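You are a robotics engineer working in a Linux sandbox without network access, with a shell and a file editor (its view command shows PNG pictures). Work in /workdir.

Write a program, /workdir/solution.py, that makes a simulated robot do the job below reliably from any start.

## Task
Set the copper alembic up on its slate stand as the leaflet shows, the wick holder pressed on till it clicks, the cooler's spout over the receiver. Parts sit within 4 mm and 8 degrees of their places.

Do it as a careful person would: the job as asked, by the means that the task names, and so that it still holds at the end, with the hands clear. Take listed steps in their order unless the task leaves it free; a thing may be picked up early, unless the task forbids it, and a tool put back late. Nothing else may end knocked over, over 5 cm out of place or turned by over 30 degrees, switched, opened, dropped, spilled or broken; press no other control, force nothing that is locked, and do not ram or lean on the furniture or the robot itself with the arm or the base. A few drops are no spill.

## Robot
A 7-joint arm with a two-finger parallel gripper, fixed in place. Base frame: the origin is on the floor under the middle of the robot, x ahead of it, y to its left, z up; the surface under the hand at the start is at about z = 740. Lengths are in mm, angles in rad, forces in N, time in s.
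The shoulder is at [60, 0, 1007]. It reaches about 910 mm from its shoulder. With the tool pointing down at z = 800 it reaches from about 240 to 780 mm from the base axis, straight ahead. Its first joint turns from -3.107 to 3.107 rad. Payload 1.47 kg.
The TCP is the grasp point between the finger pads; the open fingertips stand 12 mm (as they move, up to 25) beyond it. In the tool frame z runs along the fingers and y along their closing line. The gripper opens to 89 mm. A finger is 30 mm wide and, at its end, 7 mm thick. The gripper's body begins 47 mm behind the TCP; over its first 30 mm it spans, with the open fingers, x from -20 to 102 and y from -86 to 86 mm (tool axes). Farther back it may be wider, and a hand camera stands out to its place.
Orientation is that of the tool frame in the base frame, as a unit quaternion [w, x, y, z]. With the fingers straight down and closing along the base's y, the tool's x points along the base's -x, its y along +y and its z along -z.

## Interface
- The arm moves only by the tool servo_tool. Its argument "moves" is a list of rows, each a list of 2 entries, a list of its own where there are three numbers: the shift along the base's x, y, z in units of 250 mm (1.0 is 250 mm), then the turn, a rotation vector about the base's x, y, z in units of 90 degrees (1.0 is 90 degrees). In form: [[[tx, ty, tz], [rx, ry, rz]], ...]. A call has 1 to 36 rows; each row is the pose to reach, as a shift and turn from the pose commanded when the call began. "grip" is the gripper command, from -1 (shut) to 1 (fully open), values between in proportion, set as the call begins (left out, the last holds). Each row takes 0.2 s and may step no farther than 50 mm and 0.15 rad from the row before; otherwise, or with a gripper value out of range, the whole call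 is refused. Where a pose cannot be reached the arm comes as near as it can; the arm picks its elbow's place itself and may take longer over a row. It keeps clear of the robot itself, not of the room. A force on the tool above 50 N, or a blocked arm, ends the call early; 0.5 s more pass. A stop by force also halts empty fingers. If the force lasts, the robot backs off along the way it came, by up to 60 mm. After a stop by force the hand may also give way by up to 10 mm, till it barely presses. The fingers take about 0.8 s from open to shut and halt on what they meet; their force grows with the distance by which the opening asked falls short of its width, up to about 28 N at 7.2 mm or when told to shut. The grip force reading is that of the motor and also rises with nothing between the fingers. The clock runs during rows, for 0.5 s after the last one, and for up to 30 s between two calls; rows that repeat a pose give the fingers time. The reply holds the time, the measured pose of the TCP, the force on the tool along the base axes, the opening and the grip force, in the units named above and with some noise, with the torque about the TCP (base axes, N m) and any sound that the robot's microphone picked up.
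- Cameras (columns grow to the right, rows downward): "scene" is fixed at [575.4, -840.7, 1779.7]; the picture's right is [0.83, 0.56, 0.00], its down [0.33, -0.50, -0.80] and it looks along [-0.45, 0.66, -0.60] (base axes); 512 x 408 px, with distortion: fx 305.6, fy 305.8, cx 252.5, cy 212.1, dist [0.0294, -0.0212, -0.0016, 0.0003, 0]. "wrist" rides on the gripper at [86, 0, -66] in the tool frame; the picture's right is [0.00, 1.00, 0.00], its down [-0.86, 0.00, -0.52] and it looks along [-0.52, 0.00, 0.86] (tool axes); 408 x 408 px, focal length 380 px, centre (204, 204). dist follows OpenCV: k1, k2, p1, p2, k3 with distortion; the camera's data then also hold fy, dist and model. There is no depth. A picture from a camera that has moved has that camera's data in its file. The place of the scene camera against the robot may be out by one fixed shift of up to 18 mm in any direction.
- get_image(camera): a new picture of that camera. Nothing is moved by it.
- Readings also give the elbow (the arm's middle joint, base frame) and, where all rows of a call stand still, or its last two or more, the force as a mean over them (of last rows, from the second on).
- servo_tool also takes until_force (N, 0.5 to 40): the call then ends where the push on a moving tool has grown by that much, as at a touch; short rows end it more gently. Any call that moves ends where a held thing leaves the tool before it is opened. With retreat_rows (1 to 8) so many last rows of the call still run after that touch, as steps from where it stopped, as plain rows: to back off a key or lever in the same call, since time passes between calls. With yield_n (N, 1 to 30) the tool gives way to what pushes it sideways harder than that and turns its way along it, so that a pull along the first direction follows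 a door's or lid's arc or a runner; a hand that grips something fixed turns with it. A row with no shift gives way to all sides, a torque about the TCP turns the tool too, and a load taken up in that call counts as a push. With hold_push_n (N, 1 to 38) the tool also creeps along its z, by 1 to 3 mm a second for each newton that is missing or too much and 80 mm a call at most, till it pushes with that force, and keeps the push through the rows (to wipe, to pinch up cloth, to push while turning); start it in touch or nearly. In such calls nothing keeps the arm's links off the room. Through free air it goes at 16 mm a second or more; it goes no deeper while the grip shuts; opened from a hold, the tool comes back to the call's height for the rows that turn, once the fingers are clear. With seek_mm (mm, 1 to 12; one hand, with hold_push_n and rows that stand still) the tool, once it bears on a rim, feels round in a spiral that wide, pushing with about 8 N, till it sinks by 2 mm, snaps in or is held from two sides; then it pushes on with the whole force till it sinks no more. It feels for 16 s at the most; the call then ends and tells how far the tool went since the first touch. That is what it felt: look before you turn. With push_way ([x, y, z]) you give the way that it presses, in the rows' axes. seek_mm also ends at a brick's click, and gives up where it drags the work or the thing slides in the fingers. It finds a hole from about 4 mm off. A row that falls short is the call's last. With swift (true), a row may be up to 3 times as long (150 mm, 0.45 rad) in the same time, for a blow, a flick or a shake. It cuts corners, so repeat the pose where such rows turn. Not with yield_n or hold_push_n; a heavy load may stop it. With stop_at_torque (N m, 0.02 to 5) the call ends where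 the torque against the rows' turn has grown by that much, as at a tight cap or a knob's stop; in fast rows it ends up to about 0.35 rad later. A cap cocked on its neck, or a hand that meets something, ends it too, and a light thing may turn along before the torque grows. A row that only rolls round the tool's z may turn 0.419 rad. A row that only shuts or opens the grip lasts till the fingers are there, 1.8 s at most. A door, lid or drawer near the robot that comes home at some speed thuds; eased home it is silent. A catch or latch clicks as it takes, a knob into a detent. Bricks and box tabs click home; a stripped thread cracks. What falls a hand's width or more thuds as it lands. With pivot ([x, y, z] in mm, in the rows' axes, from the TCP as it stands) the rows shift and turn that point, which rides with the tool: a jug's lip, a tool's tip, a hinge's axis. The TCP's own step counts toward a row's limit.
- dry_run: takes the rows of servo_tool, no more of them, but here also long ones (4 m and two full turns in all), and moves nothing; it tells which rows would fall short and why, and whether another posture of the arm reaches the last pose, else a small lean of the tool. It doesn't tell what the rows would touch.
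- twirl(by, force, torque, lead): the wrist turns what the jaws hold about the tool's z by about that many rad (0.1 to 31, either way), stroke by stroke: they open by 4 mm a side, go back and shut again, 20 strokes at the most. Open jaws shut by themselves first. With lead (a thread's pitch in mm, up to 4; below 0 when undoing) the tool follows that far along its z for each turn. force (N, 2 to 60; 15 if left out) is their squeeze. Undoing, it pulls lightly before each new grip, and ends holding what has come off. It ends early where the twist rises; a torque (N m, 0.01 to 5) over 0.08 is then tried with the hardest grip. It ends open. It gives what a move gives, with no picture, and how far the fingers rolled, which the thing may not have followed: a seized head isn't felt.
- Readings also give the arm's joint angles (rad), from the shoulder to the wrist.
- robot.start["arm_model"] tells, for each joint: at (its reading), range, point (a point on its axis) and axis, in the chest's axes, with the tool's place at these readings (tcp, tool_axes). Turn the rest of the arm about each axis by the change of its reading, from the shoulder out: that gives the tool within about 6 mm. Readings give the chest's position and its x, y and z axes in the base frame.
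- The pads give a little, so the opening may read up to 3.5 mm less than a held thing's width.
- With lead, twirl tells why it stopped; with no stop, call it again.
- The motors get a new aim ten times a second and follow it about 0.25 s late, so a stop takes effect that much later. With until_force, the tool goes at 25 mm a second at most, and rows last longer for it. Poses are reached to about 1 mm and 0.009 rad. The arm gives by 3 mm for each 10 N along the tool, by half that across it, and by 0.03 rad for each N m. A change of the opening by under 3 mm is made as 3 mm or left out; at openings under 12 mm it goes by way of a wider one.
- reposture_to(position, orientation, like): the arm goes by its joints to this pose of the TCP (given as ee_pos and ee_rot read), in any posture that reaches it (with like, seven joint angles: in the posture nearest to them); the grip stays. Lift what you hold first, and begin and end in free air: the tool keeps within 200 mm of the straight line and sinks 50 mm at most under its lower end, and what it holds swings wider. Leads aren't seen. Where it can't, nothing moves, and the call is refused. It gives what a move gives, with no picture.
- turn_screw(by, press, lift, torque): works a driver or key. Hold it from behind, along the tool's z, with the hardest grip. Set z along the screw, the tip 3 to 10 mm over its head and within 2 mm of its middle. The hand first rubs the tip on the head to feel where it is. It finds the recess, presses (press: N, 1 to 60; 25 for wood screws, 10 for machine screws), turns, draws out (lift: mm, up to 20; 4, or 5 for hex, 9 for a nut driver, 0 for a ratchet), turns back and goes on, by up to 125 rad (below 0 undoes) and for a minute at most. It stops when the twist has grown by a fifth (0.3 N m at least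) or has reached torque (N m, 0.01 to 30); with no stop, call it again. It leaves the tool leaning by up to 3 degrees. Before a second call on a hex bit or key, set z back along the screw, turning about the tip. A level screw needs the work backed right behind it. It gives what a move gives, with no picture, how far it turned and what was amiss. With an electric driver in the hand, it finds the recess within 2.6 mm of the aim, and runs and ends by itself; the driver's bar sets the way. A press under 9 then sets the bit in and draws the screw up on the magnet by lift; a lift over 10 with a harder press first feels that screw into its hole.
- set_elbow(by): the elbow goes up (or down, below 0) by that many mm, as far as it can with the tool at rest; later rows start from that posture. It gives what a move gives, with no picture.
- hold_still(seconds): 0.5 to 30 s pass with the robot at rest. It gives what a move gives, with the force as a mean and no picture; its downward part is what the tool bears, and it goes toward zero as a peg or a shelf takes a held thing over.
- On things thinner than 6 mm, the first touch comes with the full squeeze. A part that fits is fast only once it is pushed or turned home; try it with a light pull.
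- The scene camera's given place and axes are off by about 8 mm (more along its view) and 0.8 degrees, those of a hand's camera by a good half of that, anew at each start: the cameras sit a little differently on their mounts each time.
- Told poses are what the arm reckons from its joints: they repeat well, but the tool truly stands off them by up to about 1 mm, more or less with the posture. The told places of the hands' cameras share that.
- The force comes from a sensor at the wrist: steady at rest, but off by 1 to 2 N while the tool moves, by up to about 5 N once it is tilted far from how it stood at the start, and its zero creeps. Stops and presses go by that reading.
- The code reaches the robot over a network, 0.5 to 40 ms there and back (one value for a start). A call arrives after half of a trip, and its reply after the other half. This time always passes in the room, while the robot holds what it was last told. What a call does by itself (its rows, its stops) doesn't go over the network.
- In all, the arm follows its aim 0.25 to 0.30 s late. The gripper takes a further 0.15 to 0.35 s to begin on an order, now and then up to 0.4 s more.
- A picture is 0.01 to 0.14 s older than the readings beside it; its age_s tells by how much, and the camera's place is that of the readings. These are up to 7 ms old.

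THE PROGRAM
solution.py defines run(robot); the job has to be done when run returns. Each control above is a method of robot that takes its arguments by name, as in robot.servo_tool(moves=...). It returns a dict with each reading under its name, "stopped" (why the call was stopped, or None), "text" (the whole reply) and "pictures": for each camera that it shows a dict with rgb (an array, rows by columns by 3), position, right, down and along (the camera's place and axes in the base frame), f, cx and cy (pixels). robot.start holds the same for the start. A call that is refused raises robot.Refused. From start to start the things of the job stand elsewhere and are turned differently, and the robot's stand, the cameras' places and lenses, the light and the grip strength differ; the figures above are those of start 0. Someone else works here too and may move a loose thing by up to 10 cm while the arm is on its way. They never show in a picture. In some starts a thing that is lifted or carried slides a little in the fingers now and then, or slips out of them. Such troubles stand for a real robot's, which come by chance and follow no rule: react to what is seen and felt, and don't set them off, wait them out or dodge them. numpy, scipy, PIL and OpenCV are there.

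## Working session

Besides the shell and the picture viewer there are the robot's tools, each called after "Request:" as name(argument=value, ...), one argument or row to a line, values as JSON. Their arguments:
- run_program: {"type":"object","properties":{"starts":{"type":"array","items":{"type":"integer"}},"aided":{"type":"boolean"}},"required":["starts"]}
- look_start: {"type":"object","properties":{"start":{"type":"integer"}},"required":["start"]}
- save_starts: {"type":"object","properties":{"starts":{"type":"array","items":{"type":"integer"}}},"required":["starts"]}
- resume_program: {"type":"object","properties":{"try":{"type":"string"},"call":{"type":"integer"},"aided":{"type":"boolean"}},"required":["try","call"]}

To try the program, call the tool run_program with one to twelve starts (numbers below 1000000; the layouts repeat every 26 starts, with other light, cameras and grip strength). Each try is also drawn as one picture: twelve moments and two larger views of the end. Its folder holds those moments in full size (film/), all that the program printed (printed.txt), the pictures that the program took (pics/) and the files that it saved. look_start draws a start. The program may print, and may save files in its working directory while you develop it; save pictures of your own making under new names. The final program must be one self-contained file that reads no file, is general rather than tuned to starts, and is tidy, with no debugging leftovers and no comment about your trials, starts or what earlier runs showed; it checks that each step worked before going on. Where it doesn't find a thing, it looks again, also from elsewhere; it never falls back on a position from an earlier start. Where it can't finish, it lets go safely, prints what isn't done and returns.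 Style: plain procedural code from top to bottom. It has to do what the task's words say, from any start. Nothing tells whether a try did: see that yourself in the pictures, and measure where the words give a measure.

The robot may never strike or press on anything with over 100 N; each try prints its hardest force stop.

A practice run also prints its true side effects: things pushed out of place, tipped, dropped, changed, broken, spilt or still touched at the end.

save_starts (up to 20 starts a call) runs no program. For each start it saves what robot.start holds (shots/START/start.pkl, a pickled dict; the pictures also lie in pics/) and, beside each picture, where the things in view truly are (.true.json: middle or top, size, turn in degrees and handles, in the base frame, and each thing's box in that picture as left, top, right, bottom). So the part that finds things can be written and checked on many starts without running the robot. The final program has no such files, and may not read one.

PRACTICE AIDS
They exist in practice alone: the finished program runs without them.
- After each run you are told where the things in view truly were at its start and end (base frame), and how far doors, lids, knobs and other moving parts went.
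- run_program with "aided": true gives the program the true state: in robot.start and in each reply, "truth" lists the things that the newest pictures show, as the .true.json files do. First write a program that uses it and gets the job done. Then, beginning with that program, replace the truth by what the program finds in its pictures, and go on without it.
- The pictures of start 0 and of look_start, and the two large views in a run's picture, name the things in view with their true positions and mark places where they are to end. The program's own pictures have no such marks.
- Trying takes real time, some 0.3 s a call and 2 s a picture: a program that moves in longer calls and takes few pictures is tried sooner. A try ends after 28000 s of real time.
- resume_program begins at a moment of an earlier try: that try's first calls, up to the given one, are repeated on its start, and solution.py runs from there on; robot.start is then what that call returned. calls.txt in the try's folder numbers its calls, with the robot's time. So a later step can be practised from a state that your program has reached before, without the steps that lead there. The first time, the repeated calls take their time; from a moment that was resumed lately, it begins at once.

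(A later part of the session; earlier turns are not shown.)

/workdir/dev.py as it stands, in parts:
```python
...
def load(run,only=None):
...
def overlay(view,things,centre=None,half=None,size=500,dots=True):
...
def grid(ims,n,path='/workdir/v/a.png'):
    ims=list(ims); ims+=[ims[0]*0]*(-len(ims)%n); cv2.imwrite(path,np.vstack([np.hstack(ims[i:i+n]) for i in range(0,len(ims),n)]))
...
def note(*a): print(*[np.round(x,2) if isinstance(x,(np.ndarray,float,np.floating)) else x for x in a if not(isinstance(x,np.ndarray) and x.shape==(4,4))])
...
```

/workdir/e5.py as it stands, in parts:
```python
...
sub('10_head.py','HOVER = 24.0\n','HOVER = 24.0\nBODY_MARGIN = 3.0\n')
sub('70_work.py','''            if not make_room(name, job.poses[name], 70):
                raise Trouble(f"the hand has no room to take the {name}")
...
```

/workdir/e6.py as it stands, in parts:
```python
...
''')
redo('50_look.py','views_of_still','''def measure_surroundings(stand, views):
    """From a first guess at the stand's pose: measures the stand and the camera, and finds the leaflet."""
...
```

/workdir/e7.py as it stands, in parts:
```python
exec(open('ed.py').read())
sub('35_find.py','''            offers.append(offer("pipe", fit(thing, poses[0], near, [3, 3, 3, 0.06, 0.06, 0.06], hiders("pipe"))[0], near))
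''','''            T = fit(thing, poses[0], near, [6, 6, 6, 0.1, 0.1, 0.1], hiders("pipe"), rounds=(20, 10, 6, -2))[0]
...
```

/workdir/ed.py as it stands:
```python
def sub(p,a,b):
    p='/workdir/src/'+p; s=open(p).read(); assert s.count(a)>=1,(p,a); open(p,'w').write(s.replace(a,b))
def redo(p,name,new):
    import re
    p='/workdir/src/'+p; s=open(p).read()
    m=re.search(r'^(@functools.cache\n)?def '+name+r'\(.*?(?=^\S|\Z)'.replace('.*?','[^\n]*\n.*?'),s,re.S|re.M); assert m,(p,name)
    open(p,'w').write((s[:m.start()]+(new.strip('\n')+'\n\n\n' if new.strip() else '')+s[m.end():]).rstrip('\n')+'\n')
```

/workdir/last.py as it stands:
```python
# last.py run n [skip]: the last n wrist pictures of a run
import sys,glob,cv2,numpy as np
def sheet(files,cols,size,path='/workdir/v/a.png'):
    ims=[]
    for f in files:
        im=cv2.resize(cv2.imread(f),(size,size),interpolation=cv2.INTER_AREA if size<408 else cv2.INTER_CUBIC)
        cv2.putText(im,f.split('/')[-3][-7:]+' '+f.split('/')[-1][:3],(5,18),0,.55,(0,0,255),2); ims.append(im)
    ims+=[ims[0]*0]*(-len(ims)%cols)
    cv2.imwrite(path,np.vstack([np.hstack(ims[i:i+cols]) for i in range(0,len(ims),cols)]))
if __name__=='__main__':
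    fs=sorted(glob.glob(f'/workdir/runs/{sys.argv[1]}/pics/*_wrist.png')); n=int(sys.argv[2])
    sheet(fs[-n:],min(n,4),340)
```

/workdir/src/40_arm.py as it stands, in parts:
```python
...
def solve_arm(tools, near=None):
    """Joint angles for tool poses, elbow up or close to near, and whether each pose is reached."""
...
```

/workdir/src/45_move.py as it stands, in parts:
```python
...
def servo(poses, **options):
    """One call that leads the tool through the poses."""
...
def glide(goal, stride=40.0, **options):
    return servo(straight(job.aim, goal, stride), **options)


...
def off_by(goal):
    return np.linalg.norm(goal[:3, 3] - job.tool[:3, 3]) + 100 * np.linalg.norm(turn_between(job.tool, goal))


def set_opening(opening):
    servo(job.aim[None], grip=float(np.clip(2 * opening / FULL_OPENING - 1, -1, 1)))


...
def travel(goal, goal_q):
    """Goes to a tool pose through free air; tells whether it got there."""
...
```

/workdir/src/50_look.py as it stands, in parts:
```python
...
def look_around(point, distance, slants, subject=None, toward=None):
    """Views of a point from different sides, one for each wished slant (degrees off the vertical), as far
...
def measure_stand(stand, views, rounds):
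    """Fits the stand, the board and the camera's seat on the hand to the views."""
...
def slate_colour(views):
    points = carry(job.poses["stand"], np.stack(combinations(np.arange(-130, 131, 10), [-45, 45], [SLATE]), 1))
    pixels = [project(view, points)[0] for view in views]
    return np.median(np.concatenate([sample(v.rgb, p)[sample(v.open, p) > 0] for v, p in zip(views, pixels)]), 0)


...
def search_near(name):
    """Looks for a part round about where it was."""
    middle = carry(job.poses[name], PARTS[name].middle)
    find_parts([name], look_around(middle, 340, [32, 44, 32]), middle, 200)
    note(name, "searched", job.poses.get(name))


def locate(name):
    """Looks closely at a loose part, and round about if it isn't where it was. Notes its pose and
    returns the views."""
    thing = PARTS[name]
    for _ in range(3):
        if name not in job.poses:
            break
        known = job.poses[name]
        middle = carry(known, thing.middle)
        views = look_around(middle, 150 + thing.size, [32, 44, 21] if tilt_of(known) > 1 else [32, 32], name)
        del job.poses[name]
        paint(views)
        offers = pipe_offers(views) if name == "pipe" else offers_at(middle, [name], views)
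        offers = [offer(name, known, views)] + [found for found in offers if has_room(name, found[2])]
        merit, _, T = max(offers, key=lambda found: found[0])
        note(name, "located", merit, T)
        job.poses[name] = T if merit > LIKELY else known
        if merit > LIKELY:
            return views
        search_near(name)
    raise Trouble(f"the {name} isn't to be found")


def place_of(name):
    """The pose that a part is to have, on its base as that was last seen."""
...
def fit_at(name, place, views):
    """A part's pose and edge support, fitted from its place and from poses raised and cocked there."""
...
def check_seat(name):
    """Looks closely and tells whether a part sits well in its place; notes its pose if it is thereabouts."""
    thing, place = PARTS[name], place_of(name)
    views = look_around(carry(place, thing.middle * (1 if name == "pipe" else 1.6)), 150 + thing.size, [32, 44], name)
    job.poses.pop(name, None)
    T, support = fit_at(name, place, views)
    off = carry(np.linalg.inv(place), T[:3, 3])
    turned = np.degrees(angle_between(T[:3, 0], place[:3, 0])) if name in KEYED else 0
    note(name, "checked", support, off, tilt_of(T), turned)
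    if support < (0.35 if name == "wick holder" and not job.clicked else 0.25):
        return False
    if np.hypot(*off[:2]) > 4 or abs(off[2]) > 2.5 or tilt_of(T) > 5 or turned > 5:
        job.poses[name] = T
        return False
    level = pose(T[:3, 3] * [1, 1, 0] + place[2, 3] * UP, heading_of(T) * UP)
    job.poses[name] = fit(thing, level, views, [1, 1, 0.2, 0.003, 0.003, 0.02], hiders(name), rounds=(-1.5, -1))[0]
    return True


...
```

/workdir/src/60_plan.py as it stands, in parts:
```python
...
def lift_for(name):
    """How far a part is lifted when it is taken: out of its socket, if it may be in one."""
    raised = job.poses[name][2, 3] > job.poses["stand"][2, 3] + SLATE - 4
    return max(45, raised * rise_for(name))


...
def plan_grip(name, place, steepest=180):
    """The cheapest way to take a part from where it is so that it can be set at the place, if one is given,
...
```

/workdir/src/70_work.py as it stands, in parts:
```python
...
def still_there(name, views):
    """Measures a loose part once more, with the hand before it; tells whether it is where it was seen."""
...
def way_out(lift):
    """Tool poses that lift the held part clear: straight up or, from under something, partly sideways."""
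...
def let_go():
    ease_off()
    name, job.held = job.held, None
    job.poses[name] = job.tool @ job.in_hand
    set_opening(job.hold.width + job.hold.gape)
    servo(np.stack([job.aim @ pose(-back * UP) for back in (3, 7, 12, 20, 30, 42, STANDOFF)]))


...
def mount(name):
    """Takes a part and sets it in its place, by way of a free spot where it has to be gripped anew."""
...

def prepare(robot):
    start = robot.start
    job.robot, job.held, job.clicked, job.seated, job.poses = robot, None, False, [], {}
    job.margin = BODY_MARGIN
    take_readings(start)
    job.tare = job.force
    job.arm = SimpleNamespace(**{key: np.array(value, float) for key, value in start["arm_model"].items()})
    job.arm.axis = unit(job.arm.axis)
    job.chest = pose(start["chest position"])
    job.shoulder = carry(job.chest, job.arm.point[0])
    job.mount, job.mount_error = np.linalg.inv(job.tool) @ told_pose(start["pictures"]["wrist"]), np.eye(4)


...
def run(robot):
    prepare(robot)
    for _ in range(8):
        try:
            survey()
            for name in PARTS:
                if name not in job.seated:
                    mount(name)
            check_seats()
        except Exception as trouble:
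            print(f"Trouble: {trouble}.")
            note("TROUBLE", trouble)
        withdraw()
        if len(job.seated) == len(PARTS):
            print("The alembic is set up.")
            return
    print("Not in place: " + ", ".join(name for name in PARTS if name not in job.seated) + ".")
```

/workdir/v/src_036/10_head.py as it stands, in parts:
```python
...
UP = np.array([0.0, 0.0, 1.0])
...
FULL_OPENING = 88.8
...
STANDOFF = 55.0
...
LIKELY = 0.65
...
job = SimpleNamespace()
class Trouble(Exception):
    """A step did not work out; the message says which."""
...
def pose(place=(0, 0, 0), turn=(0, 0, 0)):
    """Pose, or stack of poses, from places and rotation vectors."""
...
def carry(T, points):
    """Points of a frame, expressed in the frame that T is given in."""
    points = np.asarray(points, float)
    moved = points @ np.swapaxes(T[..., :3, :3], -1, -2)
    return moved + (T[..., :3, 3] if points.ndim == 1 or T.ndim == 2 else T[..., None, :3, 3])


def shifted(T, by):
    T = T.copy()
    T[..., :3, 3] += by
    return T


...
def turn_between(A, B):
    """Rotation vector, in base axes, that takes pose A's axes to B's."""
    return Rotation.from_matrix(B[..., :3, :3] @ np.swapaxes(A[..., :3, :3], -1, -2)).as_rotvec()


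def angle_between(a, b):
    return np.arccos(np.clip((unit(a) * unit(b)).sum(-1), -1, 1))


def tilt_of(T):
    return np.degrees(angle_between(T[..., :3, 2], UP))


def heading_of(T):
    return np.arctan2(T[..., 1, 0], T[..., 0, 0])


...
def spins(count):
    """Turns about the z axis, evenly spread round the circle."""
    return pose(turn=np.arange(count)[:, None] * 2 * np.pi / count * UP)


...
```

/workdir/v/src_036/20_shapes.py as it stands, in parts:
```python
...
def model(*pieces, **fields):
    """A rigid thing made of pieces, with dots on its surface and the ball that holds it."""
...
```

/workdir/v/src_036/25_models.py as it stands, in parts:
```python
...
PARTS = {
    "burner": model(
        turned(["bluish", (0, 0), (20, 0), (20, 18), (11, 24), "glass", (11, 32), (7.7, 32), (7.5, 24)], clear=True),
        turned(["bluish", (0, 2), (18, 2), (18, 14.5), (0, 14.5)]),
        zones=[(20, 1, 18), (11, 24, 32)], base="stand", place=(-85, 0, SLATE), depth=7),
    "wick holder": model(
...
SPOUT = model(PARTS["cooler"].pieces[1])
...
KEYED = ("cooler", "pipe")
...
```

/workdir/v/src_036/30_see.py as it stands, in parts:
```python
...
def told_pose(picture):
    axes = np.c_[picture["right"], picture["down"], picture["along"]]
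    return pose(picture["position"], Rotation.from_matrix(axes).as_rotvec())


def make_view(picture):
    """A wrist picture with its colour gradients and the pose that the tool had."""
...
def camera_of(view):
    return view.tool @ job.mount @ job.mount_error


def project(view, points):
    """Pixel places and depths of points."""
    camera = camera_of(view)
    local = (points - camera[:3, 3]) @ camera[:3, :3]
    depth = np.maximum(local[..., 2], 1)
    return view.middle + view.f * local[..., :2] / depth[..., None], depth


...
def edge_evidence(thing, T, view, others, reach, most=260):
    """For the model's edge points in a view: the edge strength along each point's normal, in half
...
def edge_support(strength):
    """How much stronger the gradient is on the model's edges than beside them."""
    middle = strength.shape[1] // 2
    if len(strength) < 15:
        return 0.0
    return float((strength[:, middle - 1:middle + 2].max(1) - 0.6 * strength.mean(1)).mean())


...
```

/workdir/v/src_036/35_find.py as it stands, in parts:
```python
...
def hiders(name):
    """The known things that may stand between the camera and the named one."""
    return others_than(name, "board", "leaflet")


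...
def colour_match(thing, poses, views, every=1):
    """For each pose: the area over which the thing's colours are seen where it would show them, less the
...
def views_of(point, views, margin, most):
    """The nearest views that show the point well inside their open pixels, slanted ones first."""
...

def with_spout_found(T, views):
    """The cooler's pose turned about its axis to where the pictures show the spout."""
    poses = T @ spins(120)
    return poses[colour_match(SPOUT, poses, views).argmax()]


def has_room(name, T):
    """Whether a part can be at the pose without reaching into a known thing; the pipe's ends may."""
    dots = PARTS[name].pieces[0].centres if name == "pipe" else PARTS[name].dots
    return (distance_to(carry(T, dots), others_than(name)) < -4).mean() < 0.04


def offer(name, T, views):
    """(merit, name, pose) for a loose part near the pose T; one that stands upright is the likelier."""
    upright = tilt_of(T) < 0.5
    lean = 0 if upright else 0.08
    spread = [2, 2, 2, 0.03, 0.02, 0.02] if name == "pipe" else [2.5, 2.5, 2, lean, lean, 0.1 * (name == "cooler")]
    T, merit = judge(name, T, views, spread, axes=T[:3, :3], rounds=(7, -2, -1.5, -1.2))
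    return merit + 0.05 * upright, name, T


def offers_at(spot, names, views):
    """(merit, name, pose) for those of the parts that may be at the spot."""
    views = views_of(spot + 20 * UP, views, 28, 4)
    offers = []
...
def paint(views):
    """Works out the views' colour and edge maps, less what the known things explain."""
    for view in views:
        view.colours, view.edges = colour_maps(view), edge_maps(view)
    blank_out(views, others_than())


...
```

View /workdir/v/a.png

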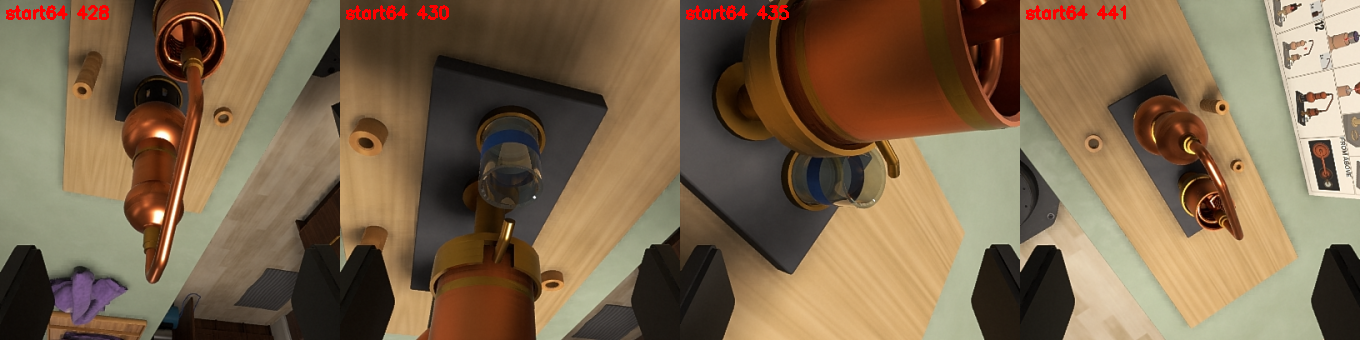

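```bash
cd /workdir && python3 - <<'E'
from last import *
fs=sorted(glob.glob('/workdir/runs/037_start63/pics/*_wrist.png'))
sel=[f for f in fs if int(f.split('/')[-1][:3]) in (379,384,391,447,456,458,475,484,486,490,495,499,511,513,526,530,540,542,583,588)]
sheet(sel,5,290)
E
sed -n 344,350p runs/037_start63/calls.txt
```

```text
344 573.5 s servo_tool
345 577.3 s reposture_to
346 578.7 s servo_tool
347 578.7 s get_image
348 583.2 s reposture_to
349 583.2 s get_image
350 585.2 s reposture_to
```

View /workdir/v/a.png

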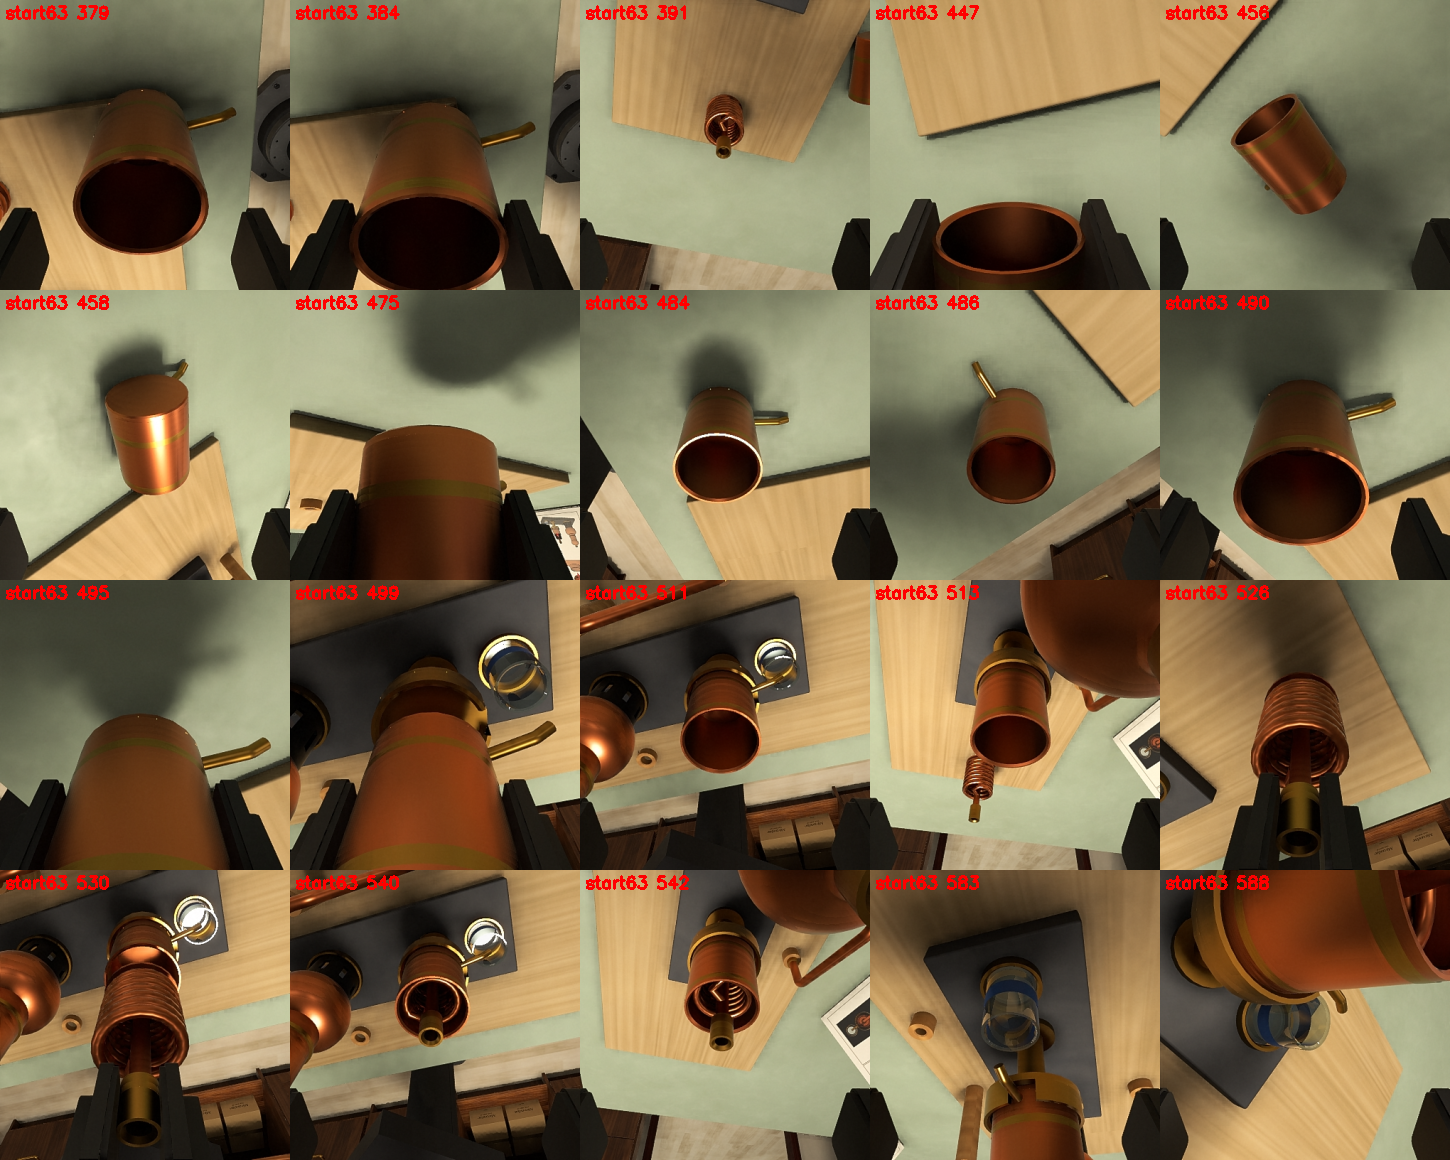

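```bash
cd /workdir && cat > raw.py <<'E'
# offline access to a run that has only pictures
exec(open('/workdir/dev.py').read())
import json
def raw_view(f,opening=FULL_OPENING):
    p=json.load(open(f[:-4]+'.json')); p['rgb']=cv2.imread(f)[:,:,::-1].copy()
    job.tool=told_pose(p)@np.linalg.inv(job.mount); job.opening=opening
    v=make_view(p); v.call=int(f.split('/')[-1][:3]); return v
def raw(run,stand_xy,heading=-45):
    fs=sorted(glob.glob(f'/workdir/runs/{run}/pics/*_wrist.png'))
    p=json.load(open(fs[0][:-4]+'.json'))
    job.mount=pose([86,0,-66],Rotation.from_matrix(np.c_[[0,1,0],[-0.856,0,-0.517],[-0.517,0,0.856]]).as_rotvec())
    job.mount_error=np.eye(4); job.poses={}; job.held=None; job.table=740; job.margin=3
    F={int(f.split('/')[-1][:3]):f for f in fs}
    V=[raw_view(f) for f in fs[1:22]]
    S=pose([*stand_xy,752],np.radians(heading)*UP)
    S=measure_stand(S,V,(14,10,6,4,-2,-1.5)); S=measure_stand(S,V,(6,-2,-1.5,-1.2,-1))
    job.slate_colour=slate_colour(V[2:]); print('stand',S[:3,3],np.degrees(heading_of(S)))
    return F,S
E
cat > t13.py <<'E'
exec(open('/workdir/raw.py').read())
F,S=raw('037_start63',(544,347))
BODY=model(PARTS['cooler'].pieces[0])
def scan(T,views,turns,others=()):
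    out=[]
    for a in turns:
        X=T@pose(turn=np.radians(a)*UP)
        out.append([edge_support(edge_evidence(SPOUT,X,v,[(BODY,X),*others],4).strength) for v in views])
    return np.array(out).T
place=place_of('cooler'); ims=[]
V=[raw_view(F[k]) for k in (511,513)]
T,sup=fit_at('cooler',place,V); print('fit_at',sup,np.degrees(heading_of(T)-heading_of(place)))
A=np.arange(-14,15,2); print(A)
for ks in ((511,513),(540,542),(583,588)):
    V=[raw_view(F[k]) for k in ks]; print(ks); print(scan(pose(T[:3,3],heading_of(S)*UP),V,A,hiders('cooler')))
    ims+=[overlay(v,[(PARTS['cooler'],T)],carry(T,[35,0,10]),45,400) for v in V]
V=[raw_view(F[k]) for k in (484,486)]; paint(V)
c=camera_of(V[0]); mid=c[:3,3]+c[:3,2]*(c[2,3]-777)/-c[2,2]
m,_,X=max(offers_at(mid,['cooler'],V),key=lambda o:o[0]); print(m,X[:3,3],np.degrees(heading_of(X)),tilt_of(X))
V.append(raw_view(F[490],75)); print(scan(X,V,A))
ims+=[overlay(v,[(PARTS['cooler'],X)],carry(X,[35,0,10]),45,400) for v in V]
grid(ims,3)
E
OMP_NUM_THREADS=1 python3 t13.py
```

```text
stand [544.25 345.76 752.15] -44.97899398843703
fit_at 0.4317009747028351 0.1808070401404312
[-14 -12 -10  -8  -6  -4  -2   0   2   4   6   8  10  12  14]
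(511, 513)
[[0.15 0.26 0.2  0.02 0.09 0.13 0.17 0.31 0.23 0.25 0.36 0.37 0.3  0.19 0.16]
 [0.   0.   0.   0.   0.   0.   0.   0.   0.   0.   0.   0.   0.   0.   0.  ]]
(540, 542)
[[ 0.12 -0.01  0.03  0.08  0.07  0.11  0.26  0.26  0.26  0.25  0.35  0.4   0.34  0.22  0.27]
 [ 0.    0.    0.    0.    0.    0.    0.    0.    0.    0.    0.    0.    0.    0.    0.  ]]
(583, 588)
[[0.07 0.08 0.22 0.01 0.16 0.08 0.08 0.2  0.21 0.18 0.24 0.28 0.28 0.28 0.24]
 [0.18 0.16 0.16 0.06 0.01 0.2  0.2  0.27 0.19 0.1  0.18 0.48 0.24 0.   0.  ]]Traceback (most recent call last):
  File "/workdir/t13.py", line 19, in <module>
    m,_,X=max(offers_at(mid,['cooler'],V),key=lambda o:o[0]); print(m,X[:3,3],np.degrees(heading_of(X)),tilt_of(X))
              ~~~~~~~~~^^^^^^^^^^^^^^^^^^
  File "all", line 865, in offers_at
  File "all", line 810, in likely_poses
  File "all", line 763, in resting_poses
  File "all", line 755, in ground_under
numpy._core._exceptions._UFuncOutputCastingError: Cannot cast ufunc 'add' output from dtype('float64') to dtype('int64') with casting rule 'same_kind'
```

View /workdir/v/a.png

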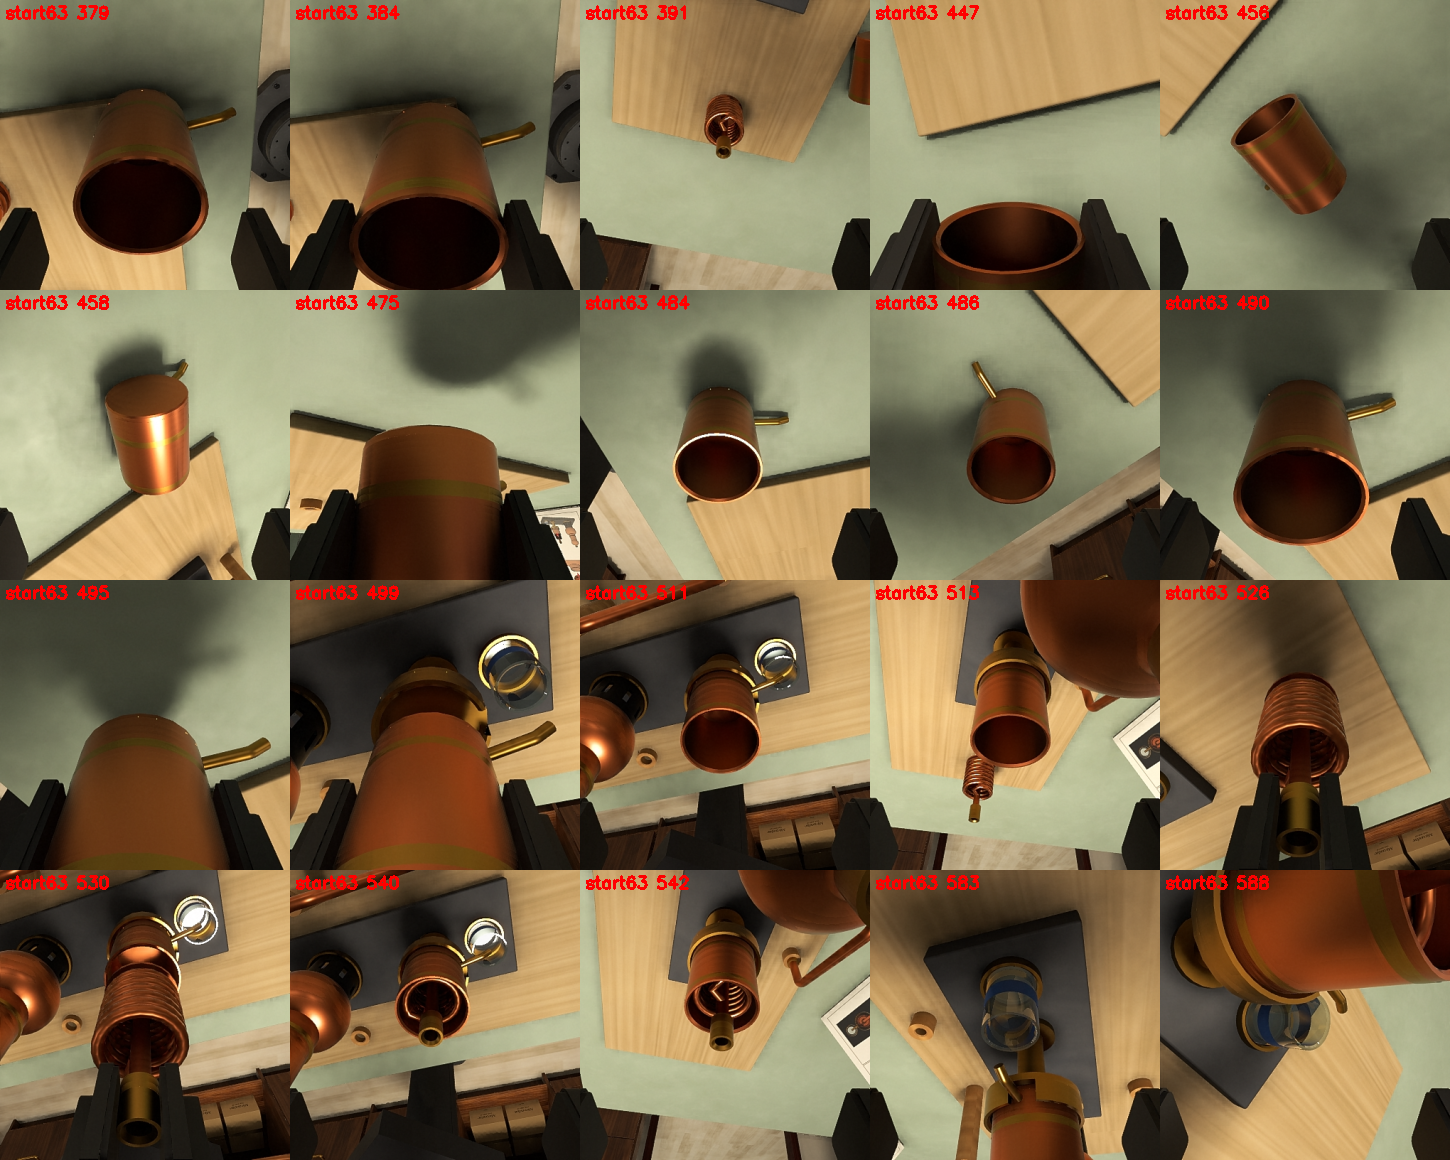

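```bash
cd /workdir && sed -i 's/job.table=740;/job.table=740.;/' raw.py && OMP_NUM_THREADS=1 python3 t13.py | tail -8
```

```text
 [ 0.    0.    0.    0.    0.    0.    0.    0.    0.    0.    0.    0.    0.    0.    0.  ]]
(583, 588)
[[0.07 0.08 0.22 0.01 0.16 0.08 0.08 0.2  0.21 0.18 0.24 0.28 0.28 0.28 0.24]
 [0.18 0.16 0.16 0.06 0.01 0.2  0.2  0.27 0.19 0.1  0.18 0.48 0.24 0.   0.  ]]
0.983689137218238 [182.24 579.44 740.39] 29.905245639902578 0.00011459665254114654
[[0.03 0.08 0.23 0.25 0.23 0.11 0.39 0.43 0.34 0.31 0.26 0.26 0.23 0.22 0.17]
 [0.03 0.05 0.13 0.18 0.23 0.21 0.24 0.44 0.37 0.25 0.22 0.18 0.17 0.09 0.02]
 [0.06 0.09 0.19 0.26 0.19 0.13 0.38 0.42 0.29 0.23 0.21 0.21 0.18 0.16 0.13]]
```

View /workdir/v/a.png

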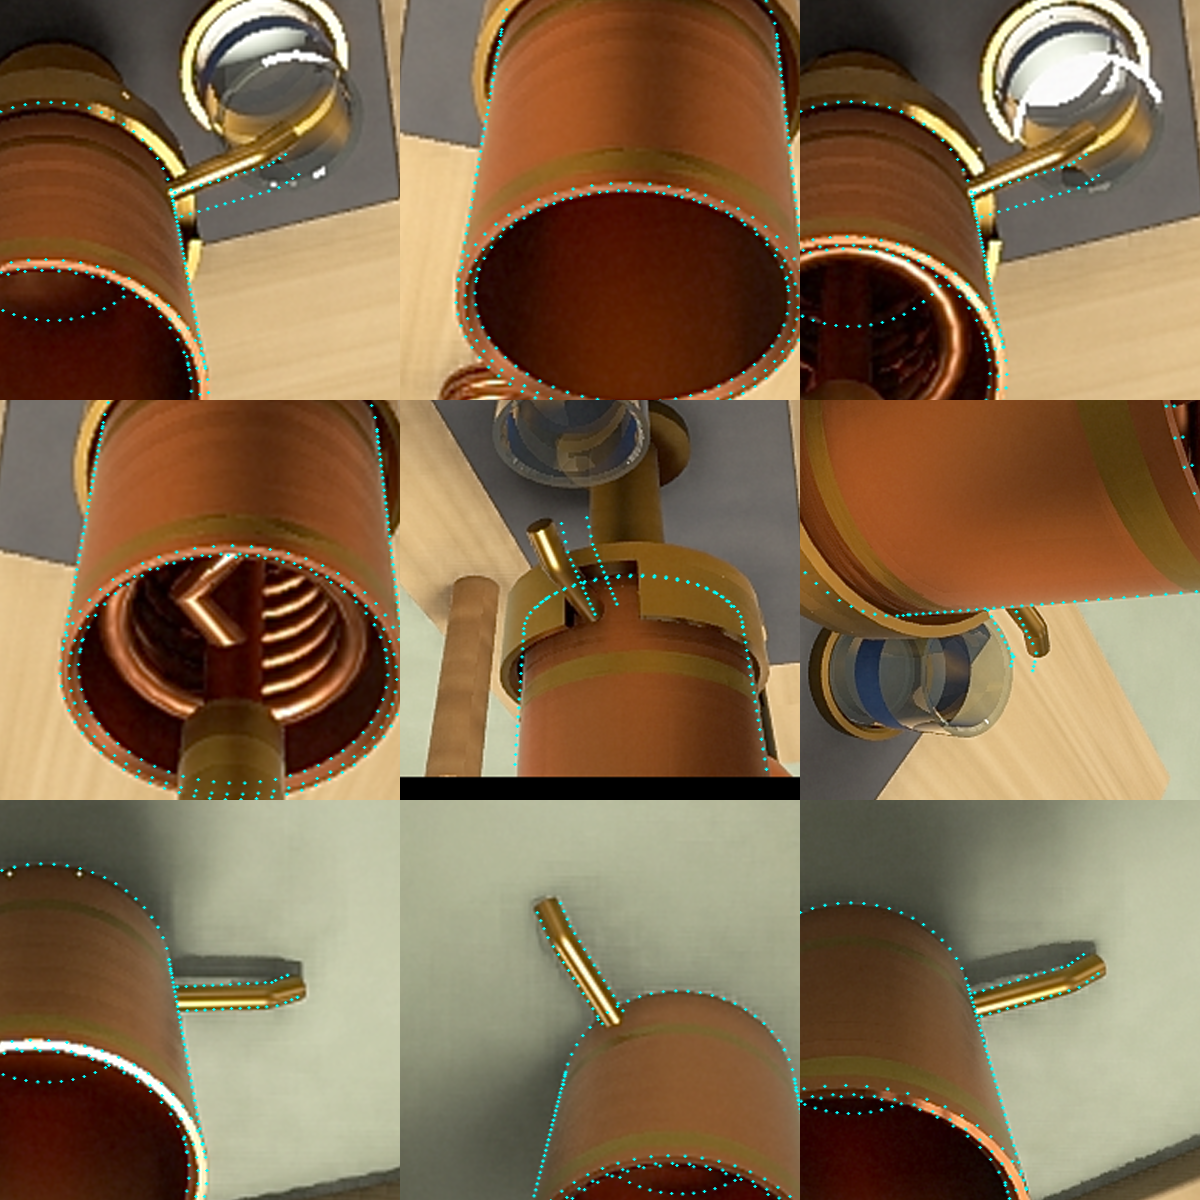

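```bash
cd /workdir && python3 - <<'E'
exec(open('ed.py').read())
redo('35_find.py','with_spout_found','''
def with_spout_found(T, views):
    """The cooler's pose turned about its axis to where the pictures show the spout's colour."""
    poses = T @ spins(120)
    return poses[colour_match(SPOUT, poses, views).argmax()]


def spout_support(T, views):
    """How well both sides of the spout lie on edges of the views, with the cooler at the pose."""
    others = [(PARTS["cooler"], T), *hiders("cooler")]
    evidence = [edge_evidence(SPOUT, T, view, others, 4) for view in views]
    strength = np.concatenate([e.strength for e in evidence])
    left = np.concatenate([e.gain for e in evidence]) @ T[:3, 1] > 0
    crest = strength[:, 7:10].max(1) - 0.5 * strength.mean(1)
    return min(crest[side].sum() / (side.sum() + 4) for side in (left, ~left))


def with_spout_trued(T, views):
    """The cooler's pose turned by a few degrees to where the spout's edges are, if they are clearly seen.
    A fit of the whole cooler may take one side of the thin spout for the other."""
    poses = T @ pose(turn=np.radians(np.arange(-14, 14.1, 0.7))[:, None] * UP)
    support = np.array([spout_support(turned, views) for turned in poses])
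    return poses[support.argmax()] if support.max() > 0.2 else T
''')
E
sed -i 's/for turned in poses\])/for tried in poses])/; s/spout_support(turned, views)/spout_support(tried, views)/' src/35_find.py
cat > t14.py <<'E'
exec(open('/workdir/dev.py').read())
A=np.arange(-14,14.1,0.7)
def prof(T,V):
    s=np.array([spout_support(T@pose(turn=np.radians(a)*UP),V) for a in A]); i=s.argmax()
    return '%5.1f %.2f/%.2f'%(A[i],s[i],s[np.abs(A-A[i])>3.5].max())
for run in sorted(glob.glob('runs/036_*')):
    run=run[5:]; N=[l.split() for l in open(f'runs/{run}/notes.txt') if l[0].isdigit()]
    want=[(int(n[0]),n[3]) for n in N if n[2]=='cooler' and n[3] in('located','before','in','checked')]+[(int(n[0]),'final') for n in N if n[2]=='receiver' and n[3]=='checked'][-1:]
    V,_=load(run,lambda i:any(c-6<=i<=c for c,_ in want)); L=job.log; out=[]
    for c,kind in want:
        s=next(r['state'] for n,k,r in L[c+1:] if 'state' in r); job.mount_error=s['mount_error']; job.poses=s['poses']
        vs=[v for v in V if v.call<=c][-(1 if kind in('before','in') else 2):]
        T=vs[0].tool@s['in_hand'] if kind=='in' else s['poses'].get('cooler')
        if T is None: continue
        t=time.process_time(); out.append(kind[:3]+' '+prof(T,vs)); t=time.process_time()-t
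    print(run[4:],' | '.join(out),'%.2fs'%t)
E
OMP_NUM_THREADS=1 python3 t14.py
```

```text
start42 loc   0.7 0.43/0.14 | bef  -0.7 0.36/0.14 | in  -0.0 0.39/0.09 | in  -0.0 0.38/0.13 | che   0.7 0.38/0.23 | fin  -0.0 0.38/0.19 0.11s
start43 loc  -0.7 0.36/0.09 | bef  -0.7 0.38/0.25 | in  -0.7 0.18/0.07 | in  -0.7 0.30/0.12 | che  -0.0 0.41/0.28 | fin   1.4 0.34/0.20 0.11s
start44 loc  -0.0 0.37/0.25 | bef  -0.0 0.38/0.16 | in  -0.0 0.31/0.04 | in  -0.0 0.32/0.06 | che   0.7 0.37/0.15 | fin  -0.0 0.41/0.23 0.11s
start45 loc  -0.0 0.35/0.07 | bef  -0.0 0.36/0.12 | in  -0.7 0.25/0.06 | in  -0.0 0.27/0.05 | che  -0.0 0.35/0.17 | che  -0.0 0.40/0.30 | fin   0.7 0.35/0.19 0.11s
start46 loc  -0.7 0.39/0.19 | bef  -0.0 0.36/0.16 | in  -0.0 0.38/0.07 | in  -0.0 0.38/0.14 | che  -0.7 0.36/0.15 | fin  -0.0 0.34/0.18 0.11s
start48 loc  -0.0 0.41/0.11 | bef   1.4 0.41/0.09 | in  -0.0 0.37/0.05 | in  -0.0 0.36/0.09 | che  -0.7 0.35/0.21 | fin   1.4 0.37/0.21 0.11s
start49 loc  -0.0 0.36/0.12 | bef  -0.0 0.37/0.07 | in  -0.0 0.35/0.05 | in  -0.0 0.36/0.13 | che   1.4 0.38/0.10 | fin   1.4 0.33/0.19 0.11s
start53 loc  -0.7 0.34/0.12 | bef  -0.0 0.35/0.12 | in  -0.0 0.31/0.06 | in  -0.7 0.31/0.23 | che  -0.0 0.38/0.22 | fin   0.7 0.35/0.17 0.11s
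start55 loc  -0.7 0.44/0.12 | bef  -1.4 0.37/0.11 | in  -0.0 0.39/0.06 | in  -0.0 0.38/0.13 | che  -0.0 0.42/0.30 | fin   1.4 0.36/0.18 0.11s
start57 loc  -0.7 0.35/0.15 | bef   0.7 0.35/0.11 | in  -0.0 0.25/0.06 | in  -0.0 0.25/0.05 | che  -0.7 0.35/0.23 | fin  -0.0 0.37/0.19 0.11s
start60 loc   0.7 0.38/0.11 | bef   0.7 0.35/0.11 | in  -0.0 0.28/0.07 | in  -0.7 0.30/0.06 | che  -0.0 0.35/0.21 | fin  -0.0 0.39/0.16 0.11s
start61 loc  -0.0 0.43/0.12 | bef  -0.0 0.09/0.03 | in -14.0 0.00/0.00 | in -14.0 0.00/0.00 | che   1.4 0.38/0.18 | fin  -0.7 0.35/0.16 0.11s
```

```bash
cd /workdir && python3 - <<'E'
exec(open('ed.py').read())
redo('35_find.py','with_spout_trued','''
def with_spout_trued(T, views):
    """The cooler's pose turned by a few degrees to where the spout's edges are, and whether they are clearly
    seen. A fit of the whole cooler may take one side of the thin spout for the other."""
    poses = T @ pose(turn=np.radians(np.arange(-14, 14.1, 0.7))[:, None] * UP)
    support = np.array([spout_support(tried, views) for tried in poses])
    return (poses[support.argmax()], True) if support.max() > 0.24 else (T, False)
''')
sub('50_look.py','''        job.poses[name] = T if merit > LIKELY else known
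        if merit > LIKELY:
            return views
        search_near(name)
''','''        if merit > LIKELY:
            job.poses[name] = with_spout_trued(T, views)[0] if name == "cooler" else T
            return views
        job.poses[name] = known
        search_near(name)
''')
sub('50_look.py','''place[:3, 0])) if name in KEYED else 0
''','''place[:3, 0])) if name == "pipe" else 0
''')
sub('50_look.py','    turned = np.degrees(angle_between(T[:3, 0]','    askew = np.degrees(angle_between(T[:3, 0]')
sub('50_look.py','tilt_of(T), turned)','tilt_of(T), askew)')
sub('50_look.py','or turned > 5:','or askew > 5:')
redo('70_work.py','take','''
def reach_for(name, hold):
    """Brings the opened hand before a part; tells whether it got there."""
    standoff = job.poses[name] @ hold.tool @ pose(-STANDOFF * UP)
    if not travel(standoff, solve_arm(standoff[None], hold.q)[0][0]):
        return False
    set_opening(hold.width + hold.gape)
    return True


def grip(name, hold):
    """Moves in on a part and shuts the fingers; tells whether they hold it. If not, the hand draws back."""
    tool = job.poses[name] @ hold.tool
    glide(tool @ pose(-35 * UP), 10, until_force=6)
    glide(tool, 4, until_force=6)
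    if off_by(tool) < 3:
        set_opening(hold.width - 12)
        note(name, "gripped", job.opening, hold.width, job.force)
        if hold.width - 5 < job.opening < hold.width + 3:
            job.held, job.hold, job.rested = name, hold, job.poses.pop(name)
            job.grip_width, job.last_down = job.opening, UP @ job.tool[:3, :3]
            job.in_hand = np.linalg.inv(job.tool) @ job.rested
            job.in_hand[1, 3] = np.linalg.inv(hold.tool)[1, 3]
            return True
        set_opening(hold.width + hold.gape)
    glide(job.aim @ pose(-STANDOFF * UP), 12)
    return False


def take(name, hold, views):
    """Grips a loose part as planned and lifts it; tells whether it is in the hand."""
    if not reach_for(name, hold):
        return False
    if not still_there(name, views):
        search_near(name)
        return False
    lift = lift_for(name)
    if not grip(name, hold):
        return False
    servo(way_out(lift))
    return True
''')
sub('70_work.py','''def prepare(robot):''','''def aim_spout():
    """Looks at the seated cooler's spout, and turns the cooler in its cradle till that points at the receiver."""
    centre, heading = job.poses["cooler"][:3, 3], heading_of(job.poses["stand"])
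    aimed = pose(centre, heading * UP)
    for slants, allowed in (([21, 32], 3), ([32, 44], 3), ([10, 44], 5), ([21, 32], 6.5)):
        views = look_around(carry(aimed, SPOUT.dots.mean(0)), 170, slants, "receiver")
        job.poses["cooler"], seen = with_spout_trued(aimed, views)
        turn = turn_between(job.poses["cooler"], aimed)
        note("spout", seen, np.degrees(turn[2]), spout_support(job.poses["cooler"], views))
        if seen and np.degrees(abs(turn[2])) < allowed:
            return
        hold = seen and plan_grip("cooler", None)
        if hold and reach_for("cooler", hold) and grip("cooler", hold):
            glide(pose(centre, turn) @ shifted(job.aim, -centre), 2)
            job.tare = job.force
            let_go()
    raise Trouble("the cooler's spout can't be brought over the receiver")


def prepare(robot):''')
sub('70_work.py','''                if name not in job.seated:
                    mount(name)
''','''                if name in job.seated:
                    continue
                if name in ("coil", "pipe"):
                    aim_spout()
                mount(name)
''')
E
cat > t15.py <<'E'
exec(open('/workdir/raw.py').read())
for run,xy,sets in (('037_start63',(544,347),((511,513),(540,542),(583,588))),('037_start76',(474,347),None)):
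    F,S=raw(run,xy); place=place_of('cooler'); K=sorted(F)
    for k in K[len(K)//2:]:
        v=raw_view(F[k])
        if views_of(carry(place,[45,0,8]),[v],8,1) and project(v,carry(place,[45,0,8]))[1]<330:
            T,seen=with_spout_trued(place,[v])
            if seen: print(k,'%.1f %.2f'%(np.degrees(heading_of(T)-heading_of(place)),spout_support(T,[v])),end=' | ')
    print()
E
OMP_NUM_THREADS=1 python3 t15.py
```

```text
stand [544.25 345.76 752.15] -44.97899398843703
511 7.0 0.31 | 530 8.4 0.37 | 540 8.4 0.33 | 583 6.3 0.26 | 588 7.0 0.34 | 
stand [471.87 344.76 751.45] -45.00289460240483
372 -5.6 0.33 | 382 1.4 0.39 | 456 -4.9 0.38 | 458 -3.5 0.38 | 460 -9.8 0.31 | 462 -4.2 0.36 | 510 -7.0 0.32 | 521 -4.9 0.36 | 557 -4.2 0.33 | 563 -4.2 0.35 | 
```

```bash
cd /workdir && for s in 62 84; do echo == $s; ls runs/037_start$s/pics/*_wrist.png | sed 's/.*\///; s/_wrist.png//' | tail -62 | tr '\n' ' '; echo; done
```

```text
== 62
312 317 322 329 340 343 345 347 350 355 358 369 371 373 375 378 384 387 397 399 401 404 407 412 415 424 435 444 455 464 476 485 487 489 491 493 495 497 499 502 504 506 508 510 512 514 516 518 520 522 524 526 530 535 538 548 550 552 554 556 563 568 
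== 84
463 465 468 474 477 485 495 497 499 502 504 507 516 529 531 534 539 542 553 555 557 559 562 567 570 580 591 600 609 616 628 637 639 641 643 645 647 649 652 654 656 658 660 662 664 666 668 670 672 674 676 678 681 687 690 700 702 704 706 708 710 714 
```

```bash
cd /workdir && python3 - <<'E'
from last import *
f=lambda s,ks:[f'/workdir/runs/037_start{s}/pics/{k:03d}_wrist.png' for k in ks]
sheet(f(62,(407,412,415,464,535,538))+f(84,(562,567,570,616,687,690)),6,300)
im=cv2.imread('/workdir/v/a.png')
sheet(f(62,(412,415,535,538))+f(84,(567,570,687,690)),4,408)
E
```

```text
(no output)
```

View /workdir/v/a.png

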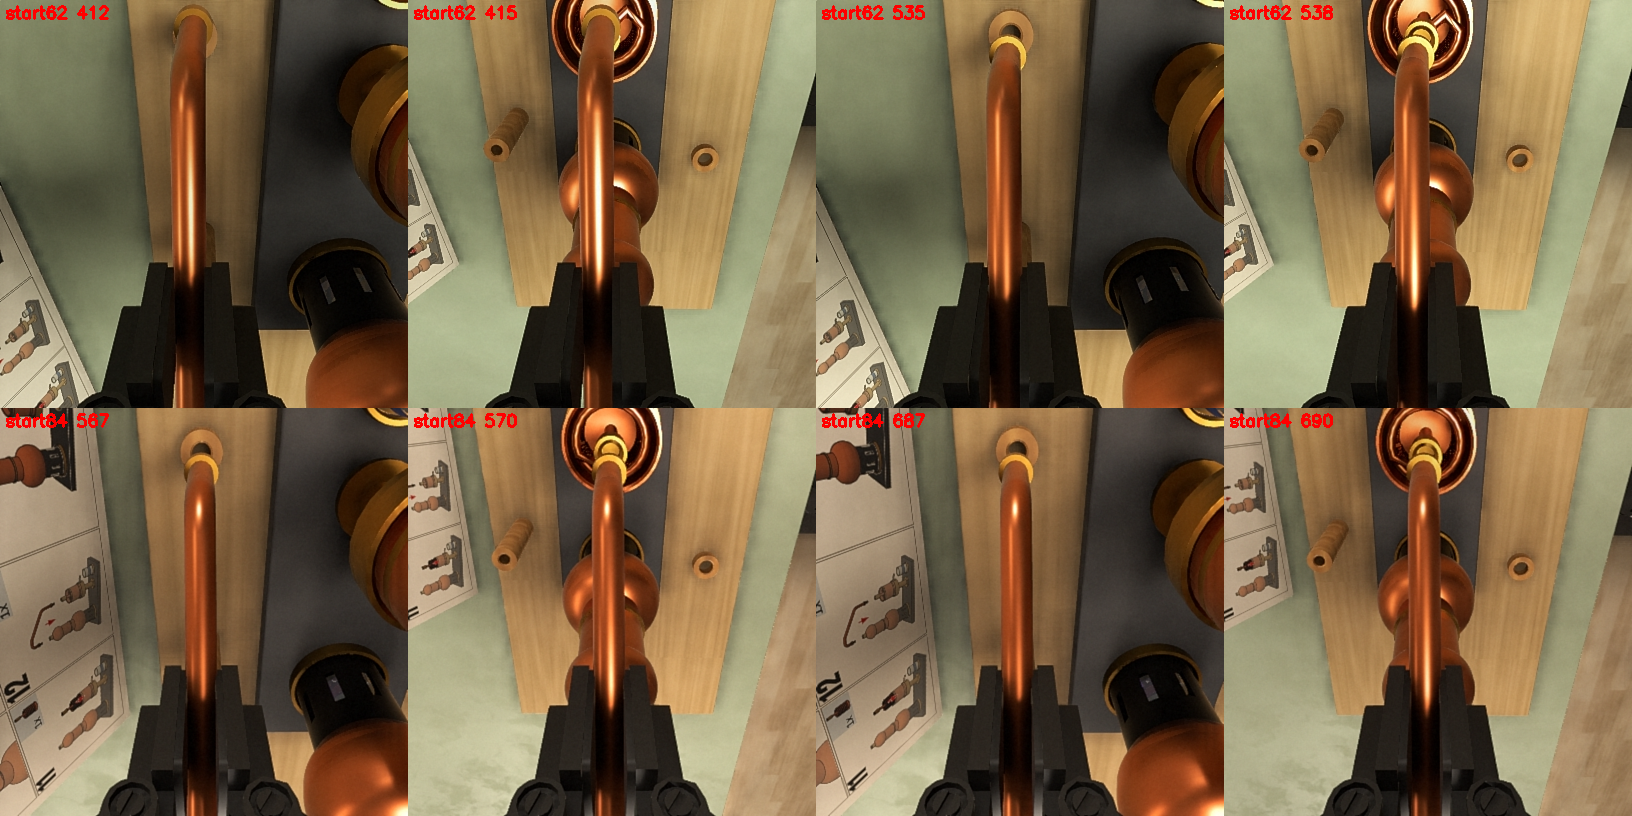

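```bash
cd /workdir && python3 - <<'E'
import cv2,numpy as np
def crop(s,k):
    im=cv2.imread(f'/workdir/runs/037_start{s}/pics/{k:03d}_wrist.png')[0:130,165:240]
    im=cv2.resize(im,None,fx=2.4,fy=2.4,interpolation=cv2.INTER_CUBIC); cv2.putText(im,str(k),(3,300),0,.6,(0,0,255),2)
    for y in (96,144,192): cv2.line(im,(0,y),(12,y),(255,255,0),1); cv2.line(im,(168,y),(180,y),(255,255,0),1)
    return im
cv2.imwrite('v/a.png',np.vstack([np.hstack([crop(84,k) for k in (567,570,580,591,600,609,616,628,687,690)]),np.hstack([crop(62,k) for k in (412,415,424,435,444,455,464,476,535,538)])]))
E
sed -n 512,580p runs/037_start84/calls.txt | awk '{printf "%s %s %s; ",$1,$2,$4}'
```

```text
512 824.1 servo_tool; 513 826.4 servo_tool; 514 827.8 servo_tool; 515 829.9 servo_tool; 516 829.9 get_image; 517 831.7 reposture_to; 518 833.3 reposture_to; 519 833.3 get_image; 520 834.1 servo_tool; 521 835.4 servo_tool; 522 836.1 servo_tool; 523 839.0 servo_tool; 524 841.7 servo_tool; 525 844.4 servo_tool; 526 845.4 servo_tool; 527 846.1 servo_tool; 528 847.6 servo_tool; 529 847.6 get_image; 530 848.4 servo_tool; 531 849.7 servo_tool; 532 850.4 servo_tool; 533 853.4 servo_tool; 534 856.1 servo_tool; 535 858.8 servo_tool; 536 859.8 servo_tool; 537 860.5 servo_tool; 538 862.0 servo_tool; 539 862.0 get_image; 540 862.8 servo_tool; 541 864.1 servo_tool; 542 864.8 servo_tool; 543 867.7 servo_tool; 544 870.5 servo_tool; 545 871.6 servo_tool; 546 872.3 servo_tool; 547 873.8 servo_tool; 548 873.8 get_image; 549 874.6 servo_tool; 550 875.9 servo_tool; 551 876.6 servo_tool; 552 879.5 servo_tool; 553 882.3 servo_tool; 554 883.5 servo_tool; 555 884.3 servo_tool; 556 885.8 servo_tool; 557 885.8 get_image; 558 886.6 servo_tool; 559 887.9 servo_tool; 560 888.6 servo_tool; 561 889.8 servo_tool; 562 890.6 servo_tool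; 563 891.7 servo_tool; 564 891.7 get_image; 565 892.5 servo_tool; 566 893.8 servo_tool; 567 894.5 servo_tool; 568 897.4 servo_tool; 569 900.1 servo_tool; 570 901.1 servo_tool; 571 901.9 servo_tool; 572 903.4 servo_tool; 573 905.2 reposture_to; 574 906.6 reposture_to; 575 906.6 get_image; 576 908.8 servo_tool; 577 909.5 servo_tool; 578 910.7 servo_tool; 579 911.6 servo_tool; 580 912.9 servo_tool; 
```

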